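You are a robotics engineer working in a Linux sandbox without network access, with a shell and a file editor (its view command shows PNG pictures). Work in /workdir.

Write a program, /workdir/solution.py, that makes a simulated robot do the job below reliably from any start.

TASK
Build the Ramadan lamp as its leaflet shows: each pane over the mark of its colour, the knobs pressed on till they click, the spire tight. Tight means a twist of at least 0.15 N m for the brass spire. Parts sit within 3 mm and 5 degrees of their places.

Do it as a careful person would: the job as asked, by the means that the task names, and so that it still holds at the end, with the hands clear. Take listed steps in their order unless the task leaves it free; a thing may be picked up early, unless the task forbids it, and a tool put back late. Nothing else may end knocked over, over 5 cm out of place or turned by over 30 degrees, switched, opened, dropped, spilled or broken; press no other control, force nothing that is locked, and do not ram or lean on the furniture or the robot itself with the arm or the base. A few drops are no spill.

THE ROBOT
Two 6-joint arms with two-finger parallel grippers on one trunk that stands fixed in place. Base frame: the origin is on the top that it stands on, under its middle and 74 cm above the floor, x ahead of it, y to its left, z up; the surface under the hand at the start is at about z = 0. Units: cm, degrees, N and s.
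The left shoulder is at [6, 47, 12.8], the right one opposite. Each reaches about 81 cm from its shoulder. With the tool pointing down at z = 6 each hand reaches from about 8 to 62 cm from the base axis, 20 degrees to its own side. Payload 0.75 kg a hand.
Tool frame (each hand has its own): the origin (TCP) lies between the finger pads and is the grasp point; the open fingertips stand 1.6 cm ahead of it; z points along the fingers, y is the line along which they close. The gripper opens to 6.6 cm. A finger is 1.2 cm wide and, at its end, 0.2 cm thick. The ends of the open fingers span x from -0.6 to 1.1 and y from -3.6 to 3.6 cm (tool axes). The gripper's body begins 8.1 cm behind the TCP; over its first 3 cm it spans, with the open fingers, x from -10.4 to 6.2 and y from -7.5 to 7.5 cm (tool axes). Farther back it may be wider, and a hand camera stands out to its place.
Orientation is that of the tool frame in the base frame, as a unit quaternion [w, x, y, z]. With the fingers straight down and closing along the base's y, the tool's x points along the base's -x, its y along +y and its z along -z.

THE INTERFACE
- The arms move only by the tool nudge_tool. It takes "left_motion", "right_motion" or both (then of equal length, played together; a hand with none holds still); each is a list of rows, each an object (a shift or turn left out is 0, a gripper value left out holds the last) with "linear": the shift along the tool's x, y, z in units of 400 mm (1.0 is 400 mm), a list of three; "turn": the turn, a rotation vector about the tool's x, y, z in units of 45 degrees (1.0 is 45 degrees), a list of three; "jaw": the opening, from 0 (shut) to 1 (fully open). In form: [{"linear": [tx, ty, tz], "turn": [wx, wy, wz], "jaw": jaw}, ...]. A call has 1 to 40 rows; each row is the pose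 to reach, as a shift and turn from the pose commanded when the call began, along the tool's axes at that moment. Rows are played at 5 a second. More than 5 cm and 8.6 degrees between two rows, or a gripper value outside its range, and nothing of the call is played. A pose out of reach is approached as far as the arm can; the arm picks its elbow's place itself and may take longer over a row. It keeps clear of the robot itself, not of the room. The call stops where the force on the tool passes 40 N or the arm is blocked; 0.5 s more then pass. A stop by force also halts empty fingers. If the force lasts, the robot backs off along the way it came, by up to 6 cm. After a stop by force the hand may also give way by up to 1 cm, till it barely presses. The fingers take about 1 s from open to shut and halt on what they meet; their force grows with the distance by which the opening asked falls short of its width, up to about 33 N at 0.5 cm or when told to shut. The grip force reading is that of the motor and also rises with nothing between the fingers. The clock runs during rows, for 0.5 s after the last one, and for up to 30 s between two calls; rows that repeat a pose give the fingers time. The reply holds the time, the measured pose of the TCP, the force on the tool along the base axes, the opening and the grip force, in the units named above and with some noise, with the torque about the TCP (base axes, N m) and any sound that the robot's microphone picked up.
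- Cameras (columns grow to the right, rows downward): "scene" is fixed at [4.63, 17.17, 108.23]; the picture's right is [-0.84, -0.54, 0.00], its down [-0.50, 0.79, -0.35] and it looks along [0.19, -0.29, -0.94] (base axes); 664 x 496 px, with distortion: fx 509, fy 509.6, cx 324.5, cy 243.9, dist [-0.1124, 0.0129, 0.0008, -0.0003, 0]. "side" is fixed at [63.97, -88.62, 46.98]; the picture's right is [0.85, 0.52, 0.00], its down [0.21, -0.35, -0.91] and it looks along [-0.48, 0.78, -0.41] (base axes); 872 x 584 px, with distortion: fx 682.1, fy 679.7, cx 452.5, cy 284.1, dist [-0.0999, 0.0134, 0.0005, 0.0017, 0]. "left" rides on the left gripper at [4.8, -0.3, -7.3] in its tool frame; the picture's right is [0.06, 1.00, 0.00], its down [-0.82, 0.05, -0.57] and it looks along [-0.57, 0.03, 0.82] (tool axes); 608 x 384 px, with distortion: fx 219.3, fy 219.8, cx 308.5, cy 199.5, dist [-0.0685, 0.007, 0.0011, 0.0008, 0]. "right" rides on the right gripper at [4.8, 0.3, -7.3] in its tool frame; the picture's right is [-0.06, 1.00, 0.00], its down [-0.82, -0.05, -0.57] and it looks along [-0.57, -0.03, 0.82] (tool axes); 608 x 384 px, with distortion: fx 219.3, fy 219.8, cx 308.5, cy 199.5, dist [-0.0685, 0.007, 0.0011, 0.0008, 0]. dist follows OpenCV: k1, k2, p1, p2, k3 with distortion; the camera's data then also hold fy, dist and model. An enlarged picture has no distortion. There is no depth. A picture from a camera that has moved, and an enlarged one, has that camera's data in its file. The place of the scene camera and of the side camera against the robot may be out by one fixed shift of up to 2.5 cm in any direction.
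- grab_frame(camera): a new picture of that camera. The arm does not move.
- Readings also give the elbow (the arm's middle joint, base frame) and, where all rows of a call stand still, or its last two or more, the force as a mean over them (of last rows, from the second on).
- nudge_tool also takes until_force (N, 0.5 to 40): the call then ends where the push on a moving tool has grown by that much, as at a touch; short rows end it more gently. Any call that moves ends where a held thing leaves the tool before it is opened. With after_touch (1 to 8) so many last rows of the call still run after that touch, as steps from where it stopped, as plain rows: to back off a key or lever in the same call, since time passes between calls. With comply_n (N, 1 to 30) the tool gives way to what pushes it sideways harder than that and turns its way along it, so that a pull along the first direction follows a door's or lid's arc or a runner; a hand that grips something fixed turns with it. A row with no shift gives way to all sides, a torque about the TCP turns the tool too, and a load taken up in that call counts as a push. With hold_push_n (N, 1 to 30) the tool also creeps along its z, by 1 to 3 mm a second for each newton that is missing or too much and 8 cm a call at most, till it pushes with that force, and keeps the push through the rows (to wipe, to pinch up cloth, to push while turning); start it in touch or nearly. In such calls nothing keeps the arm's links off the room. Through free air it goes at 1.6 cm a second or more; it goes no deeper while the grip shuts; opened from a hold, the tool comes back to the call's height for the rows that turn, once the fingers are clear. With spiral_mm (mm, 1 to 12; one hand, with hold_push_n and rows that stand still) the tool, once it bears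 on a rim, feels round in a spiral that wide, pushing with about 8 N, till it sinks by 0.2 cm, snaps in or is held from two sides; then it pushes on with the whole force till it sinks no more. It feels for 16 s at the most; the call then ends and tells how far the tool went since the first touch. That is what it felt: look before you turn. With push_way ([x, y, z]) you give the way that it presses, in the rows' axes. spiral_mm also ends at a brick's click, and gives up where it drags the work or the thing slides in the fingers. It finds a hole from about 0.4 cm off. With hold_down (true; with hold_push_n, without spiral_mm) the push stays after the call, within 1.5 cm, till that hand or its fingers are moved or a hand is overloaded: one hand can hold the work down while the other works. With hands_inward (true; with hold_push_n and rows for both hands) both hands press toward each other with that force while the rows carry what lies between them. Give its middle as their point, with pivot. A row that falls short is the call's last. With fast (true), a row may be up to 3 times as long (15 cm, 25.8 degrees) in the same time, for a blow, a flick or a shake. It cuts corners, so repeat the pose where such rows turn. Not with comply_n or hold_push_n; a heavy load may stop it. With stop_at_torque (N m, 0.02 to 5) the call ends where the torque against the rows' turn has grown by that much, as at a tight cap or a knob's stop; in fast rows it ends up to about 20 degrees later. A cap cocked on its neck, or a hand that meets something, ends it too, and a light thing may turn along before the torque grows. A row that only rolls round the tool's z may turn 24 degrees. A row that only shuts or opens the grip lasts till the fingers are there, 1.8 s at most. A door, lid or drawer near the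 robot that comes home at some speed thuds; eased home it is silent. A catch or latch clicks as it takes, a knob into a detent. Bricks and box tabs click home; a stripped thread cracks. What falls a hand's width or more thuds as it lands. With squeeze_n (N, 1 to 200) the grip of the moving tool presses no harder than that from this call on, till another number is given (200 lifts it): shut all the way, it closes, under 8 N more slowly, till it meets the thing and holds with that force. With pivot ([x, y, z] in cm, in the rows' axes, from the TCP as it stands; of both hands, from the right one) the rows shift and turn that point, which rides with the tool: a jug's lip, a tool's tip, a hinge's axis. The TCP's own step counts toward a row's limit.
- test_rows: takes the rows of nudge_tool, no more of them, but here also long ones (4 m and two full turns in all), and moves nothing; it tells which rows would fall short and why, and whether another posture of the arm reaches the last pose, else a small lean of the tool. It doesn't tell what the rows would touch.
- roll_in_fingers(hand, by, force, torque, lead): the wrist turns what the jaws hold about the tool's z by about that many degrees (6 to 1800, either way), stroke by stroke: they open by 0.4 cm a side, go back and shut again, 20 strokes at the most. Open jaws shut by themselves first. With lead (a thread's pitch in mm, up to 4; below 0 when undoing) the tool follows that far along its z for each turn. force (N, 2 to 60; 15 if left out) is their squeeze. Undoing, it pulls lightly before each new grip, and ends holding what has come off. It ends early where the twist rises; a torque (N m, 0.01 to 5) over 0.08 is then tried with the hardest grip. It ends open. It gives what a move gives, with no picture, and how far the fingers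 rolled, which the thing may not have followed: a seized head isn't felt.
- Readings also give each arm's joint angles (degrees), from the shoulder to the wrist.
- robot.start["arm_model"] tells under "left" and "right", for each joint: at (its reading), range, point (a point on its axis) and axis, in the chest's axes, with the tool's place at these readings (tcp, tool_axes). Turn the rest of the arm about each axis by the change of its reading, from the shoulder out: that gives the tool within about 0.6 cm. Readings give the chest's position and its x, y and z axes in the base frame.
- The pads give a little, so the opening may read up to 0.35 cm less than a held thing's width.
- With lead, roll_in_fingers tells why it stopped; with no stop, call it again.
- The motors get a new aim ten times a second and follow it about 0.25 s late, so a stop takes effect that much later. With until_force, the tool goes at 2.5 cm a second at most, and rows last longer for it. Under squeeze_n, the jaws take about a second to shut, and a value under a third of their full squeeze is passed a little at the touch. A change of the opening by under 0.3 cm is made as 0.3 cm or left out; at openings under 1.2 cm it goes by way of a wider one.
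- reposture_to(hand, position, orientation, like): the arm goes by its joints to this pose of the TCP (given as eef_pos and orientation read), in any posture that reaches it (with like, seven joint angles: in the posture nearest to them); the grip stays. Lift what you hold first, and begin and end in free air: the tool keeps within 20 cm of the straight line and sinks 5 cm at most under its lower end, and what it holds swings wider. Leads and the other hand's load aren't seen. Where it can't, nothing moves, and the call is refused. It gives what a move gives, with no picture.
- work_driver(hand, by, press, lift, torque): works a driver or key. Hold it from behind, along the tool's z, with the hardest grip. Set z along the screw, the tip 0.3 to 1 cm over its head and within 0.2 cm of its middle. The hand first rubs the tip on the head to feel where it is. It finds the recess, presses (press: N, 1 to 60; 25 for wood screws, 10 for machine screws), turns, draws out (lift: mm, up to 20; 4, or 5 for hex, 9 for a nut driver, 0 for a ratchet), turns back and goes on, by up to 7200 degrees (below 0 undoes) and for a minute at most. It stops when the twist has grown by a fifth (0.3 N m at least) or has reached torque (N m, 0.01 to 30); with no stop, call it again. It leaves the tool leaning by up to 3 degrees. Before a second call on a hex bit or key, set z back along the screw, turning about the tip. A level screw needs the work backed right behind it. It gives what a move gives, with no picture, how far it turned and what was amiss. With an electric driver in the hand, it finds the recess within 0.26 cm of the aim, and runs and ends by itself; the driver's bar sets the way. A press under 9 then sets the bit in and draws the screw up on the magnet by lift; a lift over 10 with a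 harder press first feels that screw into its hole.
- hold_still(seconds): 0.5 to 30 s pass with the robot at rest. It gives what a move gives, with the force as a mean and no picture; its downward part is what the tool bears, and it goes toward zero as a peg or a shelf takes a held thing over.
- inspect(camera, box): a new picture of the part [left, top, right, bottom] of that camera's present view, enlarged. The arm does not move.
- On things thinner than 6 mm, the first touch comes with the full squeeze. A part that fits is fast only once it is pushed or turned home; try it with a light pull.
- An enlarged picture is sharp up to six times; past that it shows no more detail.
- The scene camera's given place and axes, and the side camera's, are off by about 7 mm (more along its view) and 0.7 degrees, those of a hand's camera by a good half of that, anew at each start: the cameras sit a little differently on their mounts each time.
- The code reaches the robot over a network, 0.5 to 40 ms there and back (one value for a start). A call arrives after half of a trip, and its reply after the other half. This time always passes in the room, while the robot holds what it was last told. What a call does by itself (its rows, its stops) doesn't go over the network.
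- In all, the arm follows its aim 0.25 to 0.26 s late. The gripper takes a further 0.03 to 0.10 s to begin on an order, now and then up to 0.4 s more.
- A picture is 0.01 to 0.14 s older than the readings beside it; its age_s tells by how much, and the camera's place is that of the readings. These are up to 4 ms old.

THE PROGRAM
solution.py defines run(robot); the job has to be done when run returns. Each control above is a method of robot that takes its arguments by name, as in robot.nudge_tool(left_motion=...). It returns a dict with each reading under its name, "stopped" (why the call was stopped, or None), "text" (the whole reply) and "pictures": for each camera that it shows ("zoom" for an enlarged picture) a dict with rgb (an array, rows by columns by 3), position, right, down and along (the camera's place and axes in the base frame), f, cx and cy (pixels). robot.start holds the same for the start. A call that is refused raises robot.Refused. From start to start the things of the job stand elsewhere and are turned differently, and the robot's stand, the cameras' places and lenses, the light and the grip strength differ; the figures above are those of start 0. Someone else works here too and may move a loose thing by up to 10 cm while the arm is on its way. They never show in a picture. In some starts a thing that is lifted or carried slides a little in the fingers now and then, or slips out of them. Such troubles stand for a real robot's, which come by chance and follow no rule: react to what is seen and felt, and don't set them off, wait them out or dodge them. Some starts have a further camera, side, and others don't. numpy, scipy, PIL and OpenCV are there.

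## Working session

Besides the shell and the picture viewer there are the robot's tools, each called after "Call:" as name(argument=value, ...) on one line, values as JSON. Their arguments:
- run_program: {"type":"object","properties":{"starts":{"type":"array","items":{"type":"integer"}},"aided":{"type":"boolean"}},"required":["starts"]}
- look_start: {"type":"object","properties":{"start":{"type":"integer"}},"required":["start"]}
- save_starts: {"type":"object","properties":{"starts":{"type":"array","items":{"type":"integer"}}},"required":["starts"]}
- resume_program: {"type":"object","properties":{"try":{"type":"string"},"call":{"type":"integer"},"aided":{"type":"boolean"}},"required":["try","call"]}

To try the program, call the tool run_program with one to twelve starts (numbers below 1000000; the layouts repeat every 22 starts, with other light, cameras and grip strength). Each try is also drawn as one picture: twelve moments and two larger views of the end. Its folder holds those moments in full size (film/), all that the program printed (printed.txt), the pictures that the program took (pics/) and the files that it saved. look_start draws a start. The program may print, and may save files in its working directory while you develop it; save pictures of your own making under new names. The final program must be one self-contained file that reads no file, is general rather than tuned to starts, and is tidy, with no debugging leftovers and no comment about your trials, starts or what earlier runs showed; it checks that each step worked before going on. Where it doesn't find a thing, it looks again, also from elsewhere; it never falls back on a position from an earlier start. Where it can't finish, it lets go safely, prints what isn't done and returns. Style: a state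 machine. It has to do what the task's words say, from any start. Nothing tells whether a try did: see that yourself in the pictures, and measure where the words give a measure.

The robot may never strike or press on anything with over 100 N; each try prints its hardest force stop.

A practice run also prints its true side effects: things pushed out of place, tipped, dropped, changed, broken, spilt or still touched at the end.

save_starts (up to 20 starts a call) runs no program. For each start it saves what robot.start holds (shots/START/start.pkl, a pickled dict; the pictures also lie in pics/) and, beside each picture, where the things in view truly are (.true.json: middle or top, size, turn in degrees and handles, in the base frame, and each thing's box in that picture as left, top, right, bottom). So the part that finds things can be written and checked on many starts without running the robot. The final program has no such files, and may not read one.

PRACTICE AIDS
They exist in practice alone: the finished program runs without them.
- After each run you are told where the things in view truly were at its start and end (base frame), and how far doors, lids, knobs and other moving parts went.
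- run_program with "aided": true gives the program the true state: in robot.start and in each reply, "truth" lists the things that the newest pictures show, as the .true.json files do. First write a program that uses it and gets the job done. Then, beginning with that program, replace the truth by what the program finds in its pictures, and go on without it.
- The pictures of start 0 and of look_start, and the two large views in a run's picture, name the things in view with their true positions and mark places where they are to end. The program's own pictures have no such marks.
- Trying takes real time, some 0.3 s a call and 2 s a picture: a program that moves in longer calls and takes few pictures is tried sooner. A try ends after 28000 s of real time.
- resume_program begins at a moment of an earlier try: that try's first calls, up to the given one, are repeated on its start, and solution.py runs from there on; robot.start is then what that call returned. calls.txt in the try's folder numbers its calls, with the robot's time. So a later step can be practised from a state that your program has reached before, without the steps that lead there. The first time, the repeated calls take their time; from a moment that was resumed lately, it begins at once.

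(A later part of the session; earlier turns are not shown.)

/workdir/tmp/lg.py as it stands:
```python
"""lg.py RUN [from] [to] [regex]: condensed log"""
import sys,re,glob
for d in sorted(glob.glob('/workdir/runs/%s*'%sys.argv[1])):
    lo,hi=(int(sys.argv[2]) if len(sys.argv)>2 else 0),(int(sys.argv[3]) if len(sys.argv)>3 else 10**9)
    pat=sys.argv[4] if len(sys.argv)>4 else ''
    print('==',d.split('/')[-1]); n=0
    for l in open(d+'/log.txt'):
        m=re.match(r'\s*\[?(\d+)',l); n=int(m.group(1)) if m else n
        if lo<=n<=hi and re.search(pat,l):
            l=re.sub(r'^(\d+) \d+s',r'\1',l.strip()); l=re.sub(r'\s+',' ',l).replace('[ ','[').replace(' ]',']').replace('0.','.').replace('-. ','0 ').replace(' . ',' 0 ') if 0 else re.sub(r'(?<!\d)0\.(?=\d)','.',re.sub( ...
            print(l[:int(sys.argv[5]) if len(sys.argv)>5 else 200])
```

```bash
cd /workdir; python tmp/lg.py 039 0 99999 'SETBACK|END|searched|tight|rror' 110 | uniq -f1
```

```text
== 039_start0
467 SETBACK the red pane is not home
1102 SETBACK the right arm was stopped: stopped in row 1 (right hand): the held thing left the tool; the comma
1124 searched True []
1383 SETBACK the knob is not where it was
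1401 searched True []
2039 SETBACK the left arm was stopped: stopped in row 2 (left hand): the held thing left the tool; the command
2048 SETBACK the spire is not home
2239 tight
END cpu 252 MB 375
== 039_start1
1245 SETBACK the knob is not where it was
1267 searched True []
1420 SETBACK there is no room to grip the knob
1493 SETBACK the knob is not home
1617 SETBACK there is no room to grip the knob
END cpu 217 MB 372
== 039_start2
600 SETBACK the red pane does not go in
1144 SETBACK the green pane does not go in
2441 SETBACK the left arm was stopped: stopped in row 2 (left hand): the held thing left the tool; the command
2450 SETBACK the spire is not home
2633 tight
END cpu 268 MB 372
== 039_start4
1211 SETBACK the knob is not home
1536 SETBACK the fingers do not get down beside the knob
1698 SETBACK the right arm was stopped: out of reach
END cpu 230 MB 382
== 039_start5
1000 SETBACK there is no room to grip the knob
1200 SETBACK row 1 steps farther than a row can; nothing moved
1201 SETBACK the right arm was stopped: stopped in row 1 (right hand): the force on the tool passed its limit 
1206 SETBACK the knob is not home
1391 SETBACK row 1 steps farther than a row can; nothing moved
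1398 SETBACK the knob is not home
1399 SETBACK no free way for the arm
1404 SETBACK the knob is not home
1450 SETBACK there is no room to grip the knob
END cpu 198 MB 362
== 039_start6
1408 SETBACK the knob is not where it was
1428 searched True []
1509 SETBACK the knob is not where it was
1529 searched True []
1536 SETBACK the knob is not where it was
1557 searched True []
1564 SETBACK the knob is not where it was
1584 searched True []
1591 SETBACK the knob is not where it was
1611 searched True []
1619 SETBACK the knob is not where it was
1639 searched True []
1646 SETBACK the knob is not where it was
1666 searched True []
1673 SETBACK the knob is not where it was
1694 searched True []
1702 SETBACK the knob is not where it was
1723 searched True []
1730 SETBACK the knob is not where it was
1750 searched True []
1758 SETBACK the knob is not where it was
1778 searched True []
1785 SETBACK the knob is not where it was
1805 searched True []
1812 SETBACK the knob is not where it was
1832 searched True []
1839 SETBACK the knob is not where it was
1859 searched True []
1866 SETBACK the knob is not where it was
1887 searched True []
1894 SETBACK the knob is not where it was
1914 searched True []
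1921 SETBACK the knob is not where it was
1941 searched True []
1948 SETBACK the knob is not where it was
END cpu 244 MB 342
== 039_start7
733 SETBACK the green pane is not home
1267 SETBACK the knob is not where it was
1289 searched True []
1466 SETBACK the knob does not go in
1628 SETBACK row 1 steps farther than a row can; nothing moved
1635 SETBACK the knob is not home
1636 SETBACK no free way for the arm
1641 SETBACK the knob is not home
1708 SETBACK the left arm was stopped: stopped in row 1 (left hand): the held thing left the tool; the command
1716 SETBACK the knob is not home
1737 SETBACK the left arm was stopped: stopped in row 1 (left hand): the held thing left the tool; the command
1746 SETBACK the knob is not home
1937 SETBACK the frame is not where it was
1957 SETBACK the left camera cannot face the frame
1959 SETBACK the right arm was stopped: stopped in row 19 (right hand): the force on the tool passed its limit
1964 SETBACK the frame is not where it was
1965 SETBACK the left camera cannot face the frame
1966 SETBACK the right arm was stopped: stopped in row 18 (right hand): the force on the tool passed its limit
1971 SETBACK the frame is not where it was
1972 SETBACK the left camera cannot face the frame
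1973 SETBACK the right arm was stopped: stopped in row 25 (right hand): the force on the tool passed its limit
1979 SETBACK the frame is not where it was
1980 SETBACK the left camera cannot face the frame
1999 SETBACK the right arm was stopped: out of reach
2032 SETBACK the frame is not where it was
2037 SETBACK no free way for the arm
2037 SETBACK there is no way to bring the knob to its place
END cpu 299 MB 368
== 039_start8
1071 SETBACK the knob is not where it was
1095 searched True []
1598 SETBACK the knob is not home
1618 SETBACK the left arm was stopped: stopped in row 1 (left hand): the held thing left the tool; the command
1625 SETBACK the knob is not home
1626 SETBACK the left arm was stopped: stopped in row 2 (left hand): the held thing left the tool; the command
1631 SETBACK the knob is not home
2178 tight
END cpu 237 MB 379
```

```bash
cd /workdir
python - <<'E'
import re,glob
for d in sorted(glob.glob('/workdir/runs/039*')):
    print(d[-6:]); cur=[]; knob=False
    for l in open(d+'/log.txt'):
        l=re.sub(r'\s+',' ',l).replace('[ ','[').strip()
        w=l.split()
        if 'locate' in l: knob='knob' in l
        if not knob: continue
        if ' move ' in l and w[3]!='on': mv=' '.join(w[3:6])
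        if 'on cone' in l: cur.append('CONE'+w[4])
        if w[2:3]==['press']: f=re.findall(r'-?\d+\.\d*',l.split('[')[1]); cur.append('%s/%.0f'%(w[3].lstrip('0'),float(f[2])))
        if 'heard' in l: cur.append(l.split('heard:')[1][:8])
        if 'SETBACK' in l and cur: cur.append('!'+l[-14:])
        if w[2:3]==['seated']:
            f=re.findall(r'-?\d+\.\d*',l.split('[')[1]); print(' ',w[0],mv,' '.join(cur if len(cur)<7 else cur[:1]+['..']+cur[-5:]),'=> z',f[2],f[-1]); cur=[]
E
```

```text
start0
  1224 right 30 60 .8/8 .79/13 .79/14 .77/19  snap .68/23 => z 0.03 0.78
  1304 left 30 60 .8/6 .79/11 .78/15 .78/18  snap .63/21 => z 0.03 0.78
  1378 right 30 60 .82/7 .79/10 .79/14 .78/17  snap .68/21 => z 0.03 0.78
  1466 left 15 75 .8/8 .8/11 .78/15  snap .69/19 => z -0.06 0.82
  1534 right 30 60 .81/6 .8/10 .8/13  snap .68/15 => z 0.02 0.82
  1653 left 45 45 .8/6 .8/12 .78/16 .78/20  snap .7/23 => z -0.15 0.75
start1
  1235 right 30 60 .8/9 .79/12 .78/14  snap .65/20 => z 0.03 0.77
  1333 right 15 75 .79/6 .. .73/18 .72/20  snap .7/23  pop => z 0.13 0.76
  1414 left 45 45 .79/6 .77/11 .78/14 .69/17  snap .47/17 => z 0. 0.82
  1493 right 0 90 .79/4 .. .76/19 .75/23 .74/28 .74/31 .73/33 => z 0.1 0.7
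  1533 right 0 90 CONE-0.14 .. .71/6 .56/10 .46/13 .17/11 -0.65/10 => z 0.04 0.8
  1537 right 0 90  => z 0.06 0.77
  1611 left 30 60 .78/7 .78/10 .75/13  snap .62/16 => z 0.09 0.8
start2
  1629 right 30 60 .78/8 .77/12  snap .72/16 => z 0.17 0.73
  1699 right 15 75 .79/8 .78/11  snap .72/11 => z 0.03 0.82
  1831 left 31 60 .8/7 .79/10  snap .66/13 => z -0.15 0.8
  1905 right 30 60 .81/7 .8/11  snap .74/16 => z 0.03 0.77
  1973 right 44 45 .8/7 .79/14 .79/15  snap .71/18 => z -0.02 0.72
  2055 left 30 60 .76/7 .74/10  snap .69/11 => z 0.02 0.8
start4
  1211 right 15 75 .81/7 .. .76/16 .59/20 .61/24 .6/27 .6/31 => z 0.21 0.78
  1251 right 15 75 CONE-0.27 .. .69/10 .55/13 .54/18 .44/19 -0.96/12 => z 0.13 0.8
  1255 right 15 75  => z 0.13 0.8
  1284 right 15 75 CONE-0.07  snap => z 0.03 0.82
  1358 left 15 75 .78/4 .79/7 .77/12  snap .66/13 => z -0.01 0.8
  1515 left 45 45 .8/6 .78/10  snap .68/15 => z -0.01 0.83
  1607 right 30 60 .8/6 .79/11  snap .68/15 => z 0.01 0.81
  1685 right 45 45 .79/8 .78/12 .77/14  snap .66/17 => z 0.04 0.86
start5
  1069 left 15 75 .79/7 .79/11 .78/14 .77/18  snap .66/22 => z 0.04 0.8
  1135 right 45 45 .8/3 .78/12 .78/16  snap .67/16 => z 0.03 0.79
  1206 right 0 90 .77/5 .. .7/28 .7/30 .69/34 ! nothing moved !e measured one => z 0.16 0.75
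  1249 right 0 90 CONE-0.35 .79/2 .68/9 .64/11  snap .52/16 => z 0.04 0.82
  1320 right 45 45 .8/7 .78/11 .79/16  snap .69/18 => z -0.03 0.79
  1398 right 45 45 .81/-0 .. .24/22 .23/25 .22/28 .21/31 ! nothing moved => z -0.01 0.78
  1404 right 45 45  => z 0.01 0.79
  1444 right 45 45 CONE0.09 .. .55/12 .44/15 .41/17  snap .26/20 => z 0.02 0.81
start6
  1181 right 30 60 .79/4 .. .77/20 .72/22  snap .69/26  pop => z 0.15 0.82
  1255 left 15 75 .79/7 .78/11  snap .7/13 => z 0.04 0.81
  1325 right 45 45 .8/10 .. .78/16 .79/18 .74/23  snap .62/29 => z -0.02 0.77
  1398 right 45 45 .79/8 .77/11  snap .67/14 => z -0.03 0.79
  1497 right 45 45 .8/8 .. .77/17 .77/18 .75/22  snap .57/23 => z 0.01 0.79
start7
  1259 right 30 60 .8/9 .78/11  snap .66/13 => z 0.01 0.82
  1635 right 15 75 .8/7 .. .67/22 .67/26 .66/31 .66/31 ! nothing moved => z -0.21 0.71
  1641 right 15 75  => z 0.12 0.71
  1686 right 15 75 CONE0.02 .. .77/14 .72/16 .64/20 .49/22 -0.85/14 => z 0.16 0.81
  1690 right 15 75  => z 0.15 0.83
  1716 right 15 75 CONE-0.02 !e measured one => z 0.14 0.77
  1746 right 15 75  => z 0.14 0.77
  1787 right 15 75 CONE0.04 .. .64/13 .62/19 .48/19 .45/22 -0.92/16 => z 0.11 0.79
  1791 right 15 75  => z 0.12 0.77
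  1829 right 15 75 CONE-0.06 .. .56/22 .55/27 .53/27  snap .14/29 => z -0. 0.75
  1905 right 45 45 .8/6 .79/9 .77/14  snap .65/16 => z -0.41 0.63
start8
  1161 left 30 60 .79/7 .. .73/15 .69/19 .69/21  snap .54/23 => z 0.03 0.79
  1243 right 31 60 .8/8 .78/11 .78/15  snap .66/18 => z 0. 0.75
  1363 right 45 45 .79/9 .. .79/15  snap .69/17  pop  snap => z -0.02 0.8
  1443 right 45 45 .79/9 .78/14  snap .67/16 => z -0.03 0.78
  1516 right 45 45 .81/5 .8/8 .8/12 .79/16  snap .69/21 => z 0.02 0.75
  1598 left 45 45 .79/6 .. .64/18 .5/24 .5/27 .49/31 .49/32 => z 0.16 0.85
  1625 left 45 45  => z 0.08 0.78
  1631 left 45 45  => z 0.13 0.82
  1671 left 45 45 CONE-0.2 .. .61/12 .58/14 .57/20 .49/21 -0.88/11 => z 0.05 0.76
  1675 left 45 45  => z 0.07 0.78
```

```bash
cd /workdir; ls; wc -l src/*.py; ls runs | tail -20
```

```text
dev
pics
runs
shots
solution.py
src
start0
tmp
   120 src/a_geometry.py
   224 src/b_arm.py
   125 src/c_shapes.py
   287 src/d_vision.py
   144 src/e2_things.py
   124 src/e_room.py
   288 src/f_bench.py
   113 src/g_survey.py
   181 src/h_plan.py
   331 src/i_skills.py
   237 src/j_machine.py
  2174 total
034_start0
034_start1
034_start2
034_start3
035_start3
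036_start1
036_start2
037_start1
038_start0
038_start1
038_start2
038_start3
039_start0
039_start1
039_start2
039_start4
039_start5
039_start6
039_start7
039_start8
```

```bash
cd /workdir/src; cat a_geometry.py b_arm.py
```

```text
"""Builds the Ramadan lamp: candle, panes, collar, knobs, dome, two beads and the spire.

Both arms are first calibrated on pictures of the lamp's frame and the table is surveyed. Then a
state machine takes one part after the other: it finds the part, plans a grip that suits both the
place where it lies and its seat (by way of the table if there is none), measures it in the fingers
against the lamp, feeds it in and checks the result. Lengths are in cm, angles in degrees and poses
are 4 x 4 matrices.
"""
import itertools
import re
from dataclasses import dataclass, replace
from functools import lru_cache

import cv2
import numpy as np
from scipy.spatial.transform import Rotation

cv2.setNumThreads(1)

# ---------------------------------------------------------------------------------------- geometry

X, Y, Z = 0, 1, 2
UP = np.array([0.0, 0.0, 1.0])
COS30 = np.cos(np.pi / 6)
inv = np.linalg.inv


def norm(v):
    return np.linalg.norm(v, axis=-1)


def unit(v):
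    return v / (norm(v)[..., None] + 1e-12)


def wrap(angle, period=360):
    return (angle + period / 2) % period - period / 2


def turn(axis, angle):
    """Rotations about a coordinate axis; angle may be an array."""
    a = np.radians(np.asarray(angle, float))
    i, j = (axis + 1) % 3, (axis + 2) % 3
    pose = np.zeros(a.shape + (4, 4))
    pose[..., axis, axis] = pose[..., 3, 3] = 1
    pose[..., i, i] = pose[..., j, j] = np.cos(a)
    pose[..., j, i] = np.sin(a)
    pose[..., i, j] = -np.sin(a)
    return pose


def shift(x=0.0, y=0.0, z=0.0):
    xyz = np.stack(np.broadcast_arrays(x, y, z), -1)
    pose = np.tile(np.eye(4), xyz.shape[:-1] + (1, 1))
    pose[..., :3, 3] = xyz
    return pose


def motion(six):
    """Poses from shifts and rotation vectors."""
    six = np.asarray(six, float)
    pose = shift(*np.moveaxis(six[..., :3], -1, 0))
    matrices = Rotation.from_rotvec(six[..., 3:].reshape(-1, 3), degrees=True).as_matrix()
    pose[..., :3, :3] = matrices.reshape(six.shape[:-1] + (3, 3))
    return pose


def six_of(pose):
    """The inverse of motion."""
    vectors = Rotation.from_matrix(pose[..., :3, :3].reshape(-1, 3, 3)).as_rotvec(degrees=True)
    return np.concatenate([pose[..., :3, 3], vectors.reshape(pose.shape[:-2] + (3,))], -1)


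def carry(pose, points):
    """Points, given in the axes of one or many poses, in the axes that those are given in."""
    points = np.asarray(points, float)
    if points.ndim == 1:
        return pose[..., :3, :3] @ points + pose[..., :3, 3]
    return points @ np.swapaxes(pose[..., :3, :3], -1, -2) + pose[..., None, :3, 3]


def between(first, last, shares):
    """Poses on the straight way from one pose to another."""
    return first @ motion(np.multiply.outer(shares, six_of(inv(first) @ last)))


def heading(v):
    return np.degrees(np.arctan2(v[..., 1], v[..., 0]))


def lean(pose):
    """Angle between a pose's z axis and the vertical."""
    return np.degrees(np.arccos(np.clip(pose[..., 2, 2], -1, 1)))


def grid(*axes):
    """All combinations of the given values, one array for each axis."""
    return [a.ravel() for a in np.meshgrid(*axes, indexing="ij")]


def least_squares(residuals, size, rounds=6):
    """Gauss-Newton from zero; residuals takes and gives one row for each trial."""
    x = np.zeros(size)
    trials = np.vstack([np.zeros(size), 1e-3 * np.eye(size)])
    for _ in range(rounds):
        r = residuals(x + trials)
        x = x - np.linalg.lstsq((r[1:] - r[0]).T / 1e-3, r[0], rcond=None)[0]
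    return x


def note(*words, **more):
    for listener in LISTENERS:
        listener(*words, **more)


LISTENERS = []


class Setback(Exception):
    """A step has not worked."""
from c_shapes import *

# -------------------------------------------------------------------------------------------- arms

ELBOW, FOREARM, HAND = (5.955, 0.0, 30.0), 30.0, 20.0
LOWEST = np.array([-170, -98, 32, -165, 14, -168])  # keeps off the stops and the singular postures
HIGHEST = np.array([170, 66, 172, 165, 121, 168])
PLAY = np.array([0.1, 0.55, 0.4, 0.1, 0.18, 0.1])  # how far friction lets each joint trail its aim
STIFFNESS = np.array([60, 250, 250, 70, 130, 10])  # N m to the radian
JAW = 6.6


def links(q):
    """Poses of the elbow, the wrist and the tool against the shoulder."""
    q = np.moveaxis(np.asarray(q, float), -1, 0)
    elbow = turn(Z, q[0]) @ turn(Y, q[1]) @ shift(*ELBOW) @ turn(Y, q[2])
    wrist = elbow @ shift(z=FOREARM) @ turn(Z, q[3]) @ turn(Y, q[4])
    return elbow, wrist, wrist @ turn(Z, q[5]) @ shift(z=HAND)


def joints_for(tool):
    """Joint angles for tool poses against the shoulder; NaN where they are out of reach."""
    wrist = tool[..., :3, 3] - HAND * tool[..., :3, 2]
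    upper, offset = np.hypot(ELBOW[0], ELBOW[2]), np.arctan2(ELBOW[0], ELBOW[2])
    with np.errstate(invalid="ignore"):
        bend = np.arccos((norm(wrist) ** 2 - upper ** 2 - FOREARM ** 2) / (2 * upper * FOREARM))
    q1 = heading(wrist)
    q2 = np.degrees(np.arctan2(norm(wrist[..., :2]), wrist[..., 2]) - offset
                    - np.arctan2(FOREARM * np.sin(bend), upper + FOREARM * np.cos(bend)))
    q3 = np.degrees(bend + offset)
    rest = turn(Y, -q2 - q3) @ turn(Z, -q1) @ tool
    q6 = np.degrees(np.arctan2(rest[..., 2, 1], -rest[..., 2, 0]))
    return np.stack([q1, q2, q3, heading(rest[..., :3, 2]), lean(rest), q6], -1)


def allowed(q):
    """Whether joint angles lie within their limits, with the wrist well out from the turret's axis."""
    outward = FOREARM * (np.sin(np.radians(q[..., 1] + 11)) + np.sin(np.radians(q[..., 1] + q[..., 2])))
    return np.all((q >= LOWEST) & (q <= HIGHEST), -1) & (outward > 7)


def weight_on_joints(q):
    """The pattern of gravity's torque on each joint."""
    elbow, wrist, tool = links(q)
    pull = np.cross(tool[..., :3, 2], -UP)
    fore = np.sin(np.radians(q[..., 1] + q[..., 2]))
    pitch = np.sum(pull * elbow[..., :3, 1], -1)
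    return np.stack([0 * fore, np.sin(np.radians(q[..., 1] + 11)) + 0.6 * fore + 0.2 * pitch,
                     fore + 0.4 * pitch, np.sum(pull * elbow[..., :3, 2], -1),
                     np.sum(pull * wrist[..., :3, 1], -1),
                     np.sum(np.cross(tool[..., :3, 0], -UP) * tool[..., :3, 2], -1)], -1)


def camera_pose(picture):
    axes = np.transpose([picture["right"], picture["down"], picture["along"]])
    pose = shift(*picture["position"])
    pose[:3, :3] = Rotation.from_matrix(axes).as_matrix()
    return pose


class Dropped(Setback):
    """The held part has left the fingers."""


class Arm:
    """One arm: where it truly is, and how to get it to a pose in spite of sag and friction."""

    def __init__(self, robot, side):
        self.robot, self.side = robot, side
        model = robot.start["arm_model"][side]
        self.shoulder = shift(*np.add(model["point"][1], np.round(robot.start["chest position"], 1)))
        self.signs = np.ones(6)
        self.signs[[0, 3, 5]] = np.sign(model["axis"][0][2])
        self.errors = np.zeros((4, 6))  # of the shoulder, joint zeros, joint sag and camera mount
        self.read(robot.start)
        self.aim, self.way, self.lead = self.q.copy(), np.zeros(6), 0.0
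        self.lens = {key: robot.start["pictures"][side][key] for key in ("f", "cx", "cy")}
        self.lens["size"] = robot.start["pictures"][side]["rgb"].shape[1::-1]
        self.mount = inv(self.as_read(self.q)) @ camera_pose(robot.start["pictures"][side])
        self.clicked = self.stirred = False
        self.held = None  # the part in the fingers
        self.grip = None  # its pose in the tool's axes

    def read(self, reply):
        """Takes in a reply; the rounded joint angles are refined by the tool's pose."""
        def value(name):
            return np.array(reply[f"{self.side}_{name}"], float)
        pose = shift(*value("eef_pos"))
        pose[:3, :3] = Rotation.from_quat(np.roll(value("orientation"), -1)).as_matrix()
        rough = np.delete(value("joint angles"), 2) * self.signs
        spread = np.repeat([0.008, 0.04], 3)
        self.q = rough + least_squares(
            lambda d: np.hstack([d / 0.03, six_of(inv(pose) @ self.as_read(rough + d)) / spread]), 6, 1)
        self.width, self.force, self.torque = float(value("gripper_width")), value("wrist_force"), value("wrist_torque")
        self.reply = reply

    def as_read(self, q):
        return self.shoulder @ links(q)[2]

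    def links(self, q, errors=None):
        """True poses of the elbow, the wrist and the tool at these joint readings."""
        base, zeros, sag, _ = np.moveaxis(self.errors if errors is None else errors, -2, 0)
        return [self.shoulder @ motion(base) @ link for link in links(q + zeros + sag * weight_on_joints(q))]

    @property
    def tool(self):
        return self.links(self.q)[2]

    @property
    def bodies(self):
        """The hand as (shape, pose)."""
        tool = self.tool
        return [(PALM, tool)] + [(shape, tool @ pose) for shape, pose in fingers(self.width)]

    @property
    def eye(self):
        """True pose of the camera in the tool's axes."""
        return self.mount @ motion(self.errors[3])

    def solve(self, tool):
        """Joint readings at which the tool truly has these poses."""
        base, zeros, sag, _ = self.errors
        q = joints_for(inv(self.shoulder @ motion(base)) @ tool) - zeros
        return q - sag * weight_on_joints(q - sag * weight_on_joints(q))

    def play(self, aims, opening=None):
        """Sends joint aims as rows of tool poses."""
        for first in range(0, len(aims), 40):
            batch = np.array(aims[first:first + 40])
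            steps = six_of(inv(self.as_read(self.aim)) @ self.as_read(batch))
            rows = [{"linear": (s[:3] / 40).tolist(), "turn": (s[3:] / 45).tolist()} for s in steps]
            if opening is not None:
                rows[0]["jaw"] = float(np.clip(opening / JAW, 0, 1))
            self.read(self.robot.nudge_tool(**{f"{self.side}_motion": rows}))
            self.clicked |= bool(re.search("heard:.*(snap|click)", self.reply["text"]))
            self.aim, self.stirred = batch[-1], True
            if self.reply["stopped"] or "out of reach" in self.reply["text"]:
                self.aim, self.way = self.q.copy(), np.zeros(6)
                cause = self.reply["stopped"] or "out of reach"
                raise (Dropped if "left the tool" in cause else Setback)(f"the {self.side} arm was stopped: {cause}")

    def follow(self, route, stride=3.5):
        """Goes through joint readings; the aim leads each joint by its friction."""
        route = np.vstack([self.q, route])
        centre = self.aim - self.q - PLAY * self.way
        aims = [self.aim]
        for here, there in zip(route, route[1:]):
            self.way = np.where(abs(there - here) > 0.06, np.sign(there - here), self.way)
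            aims += list(np.linspace(aims[-1], there + centre + PLAY * self.way, 21)[1:])
        poses = self.as_read(np.array(aims))
        steps = six_of(inv(poses[:-1]) @ poses[1:])
        effort = np.cumsum([0, *np.maximum(norm(steps[:, :3]) / stride, norm(steps[:, 3:]) / 7) + 1e-9])
        count = int(effort[-1]) + 1
        marks = np.linspace(0, effort[-1], count + 1)[1:]
        if count > 2:
            marks = np.sort([*marks, 0.3 * marks[0], marks[-1] - 0.3 * marks[0]])
        self.play(np.transpose([np.interp(marks, effort, a) for a in np.transpose(aims)]))

    def step_to(self, tool, stride=2.0):
        """Goes straight to a true pose, once."""
        start = self.tool
        count = int(norm(tool[:3, 3] - start[:3, 3]) / 2) + 1
        route = self.solve(between(start, tool, np.linspace(0, 1, count + 1)[1:]))
        if not np.isfinite(route).all() or abs(route - self.q).max() > 90:
            raise Setback(f"the {self.side} arm cannot reach on a straight way")
        self.follow(route, stride)

    def miss(self, tool, point=(0, 0, 0)):
        """By how much a point of the tool is off the place that it has at that pose."""
        return carry(self.tool, point) - carry(tool, point)

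    def settle(self, tool, within=0.1, point=(0, 0, 0), tries=6):
        for _ in range(tries):
            if norm(self.miss(tool, point)) < within:
                break
            self.step_to(tool)

    def feed(self, tool, way=UP, point=PAD, step=0.15, push=0.4, steer=True, beyond=0.0):
        """Goes to a pose from the side way, in short steps, and up to beyond past it. With steer it keeps a point
        on its line, else it leaves that to a guide. It ends where it meets something and trails its aim by about
        push; gives the distance left."""
        self.lead = 0.0
        for _ in range(150):
            miss = self.miss(tool, point)
            left, aside = miss @ way, miss - (miss @ way) * way
            if left < 0.04 - beyond or self.lead > np.interp(self.force @ way, [0, 6, 6 + 22 * push], [push + 0.9, push, 0.1]):
                break
            ahead = min(step, left + beyond + 0.02) * (0.35 if steer and norm(aside) > 0.13 else 1)
            goal = shift(*0.4 * aside + (left - ahead) * way) @ tool if steer else shift(*-ahead * way) @ self.tool
            self.step_to(goal, 1.0)
            self.lead += self.miss(goal, point) @ way
        return left

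    def ease(self, way=UP):
        """Takes back the push that feed has built up."""
        if self.lead > 0.1:
            self.play([self.aim + self.solve(shift(*self.lead * way) @ self.tool) - self.solve(self.tool)])
        self.lead = 0.0

    def bear_down(self, point, force):
        """Adds to the push that a point of the tool exerts straight down."""
        heights = carry(self.links(self.q + np.vstack([np.zeros(6), 0.01 * np.eye(6)]))[2], point)[:, 2]
        levers = (heights[1:] - heights[0]) / 100 / np.radians(0.01)
        self.play([self.aim - np.degrees(force * levers / STIFFNESS)])

    def slacken(self):
        """Takes back the lead that the aim has for friction, so that the arm stays where it is."""
        self.play([self.aim - PLAY * self.way])
        self.way = np.zeros(6)

    def roll(self, angle):
        """Turns the last joint alone."""
        count = int(abs(angle) / 8) + 1
        self.play(self.aim + np.outer(np.linspace(0, angle, count + 1)[1:], np.eye(6)[5]))

    def set_jaw(self, opening):
        if abs(opening - self.width) > 0.1:
            self.play([self.aim] * 2, opening)

    def rest(self):
        """Lets the arm come to rest after a move."""
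        if self.stirred:
            self.read(self.robot.hold_still(seconds=0.5))
            self.stirred = False
```

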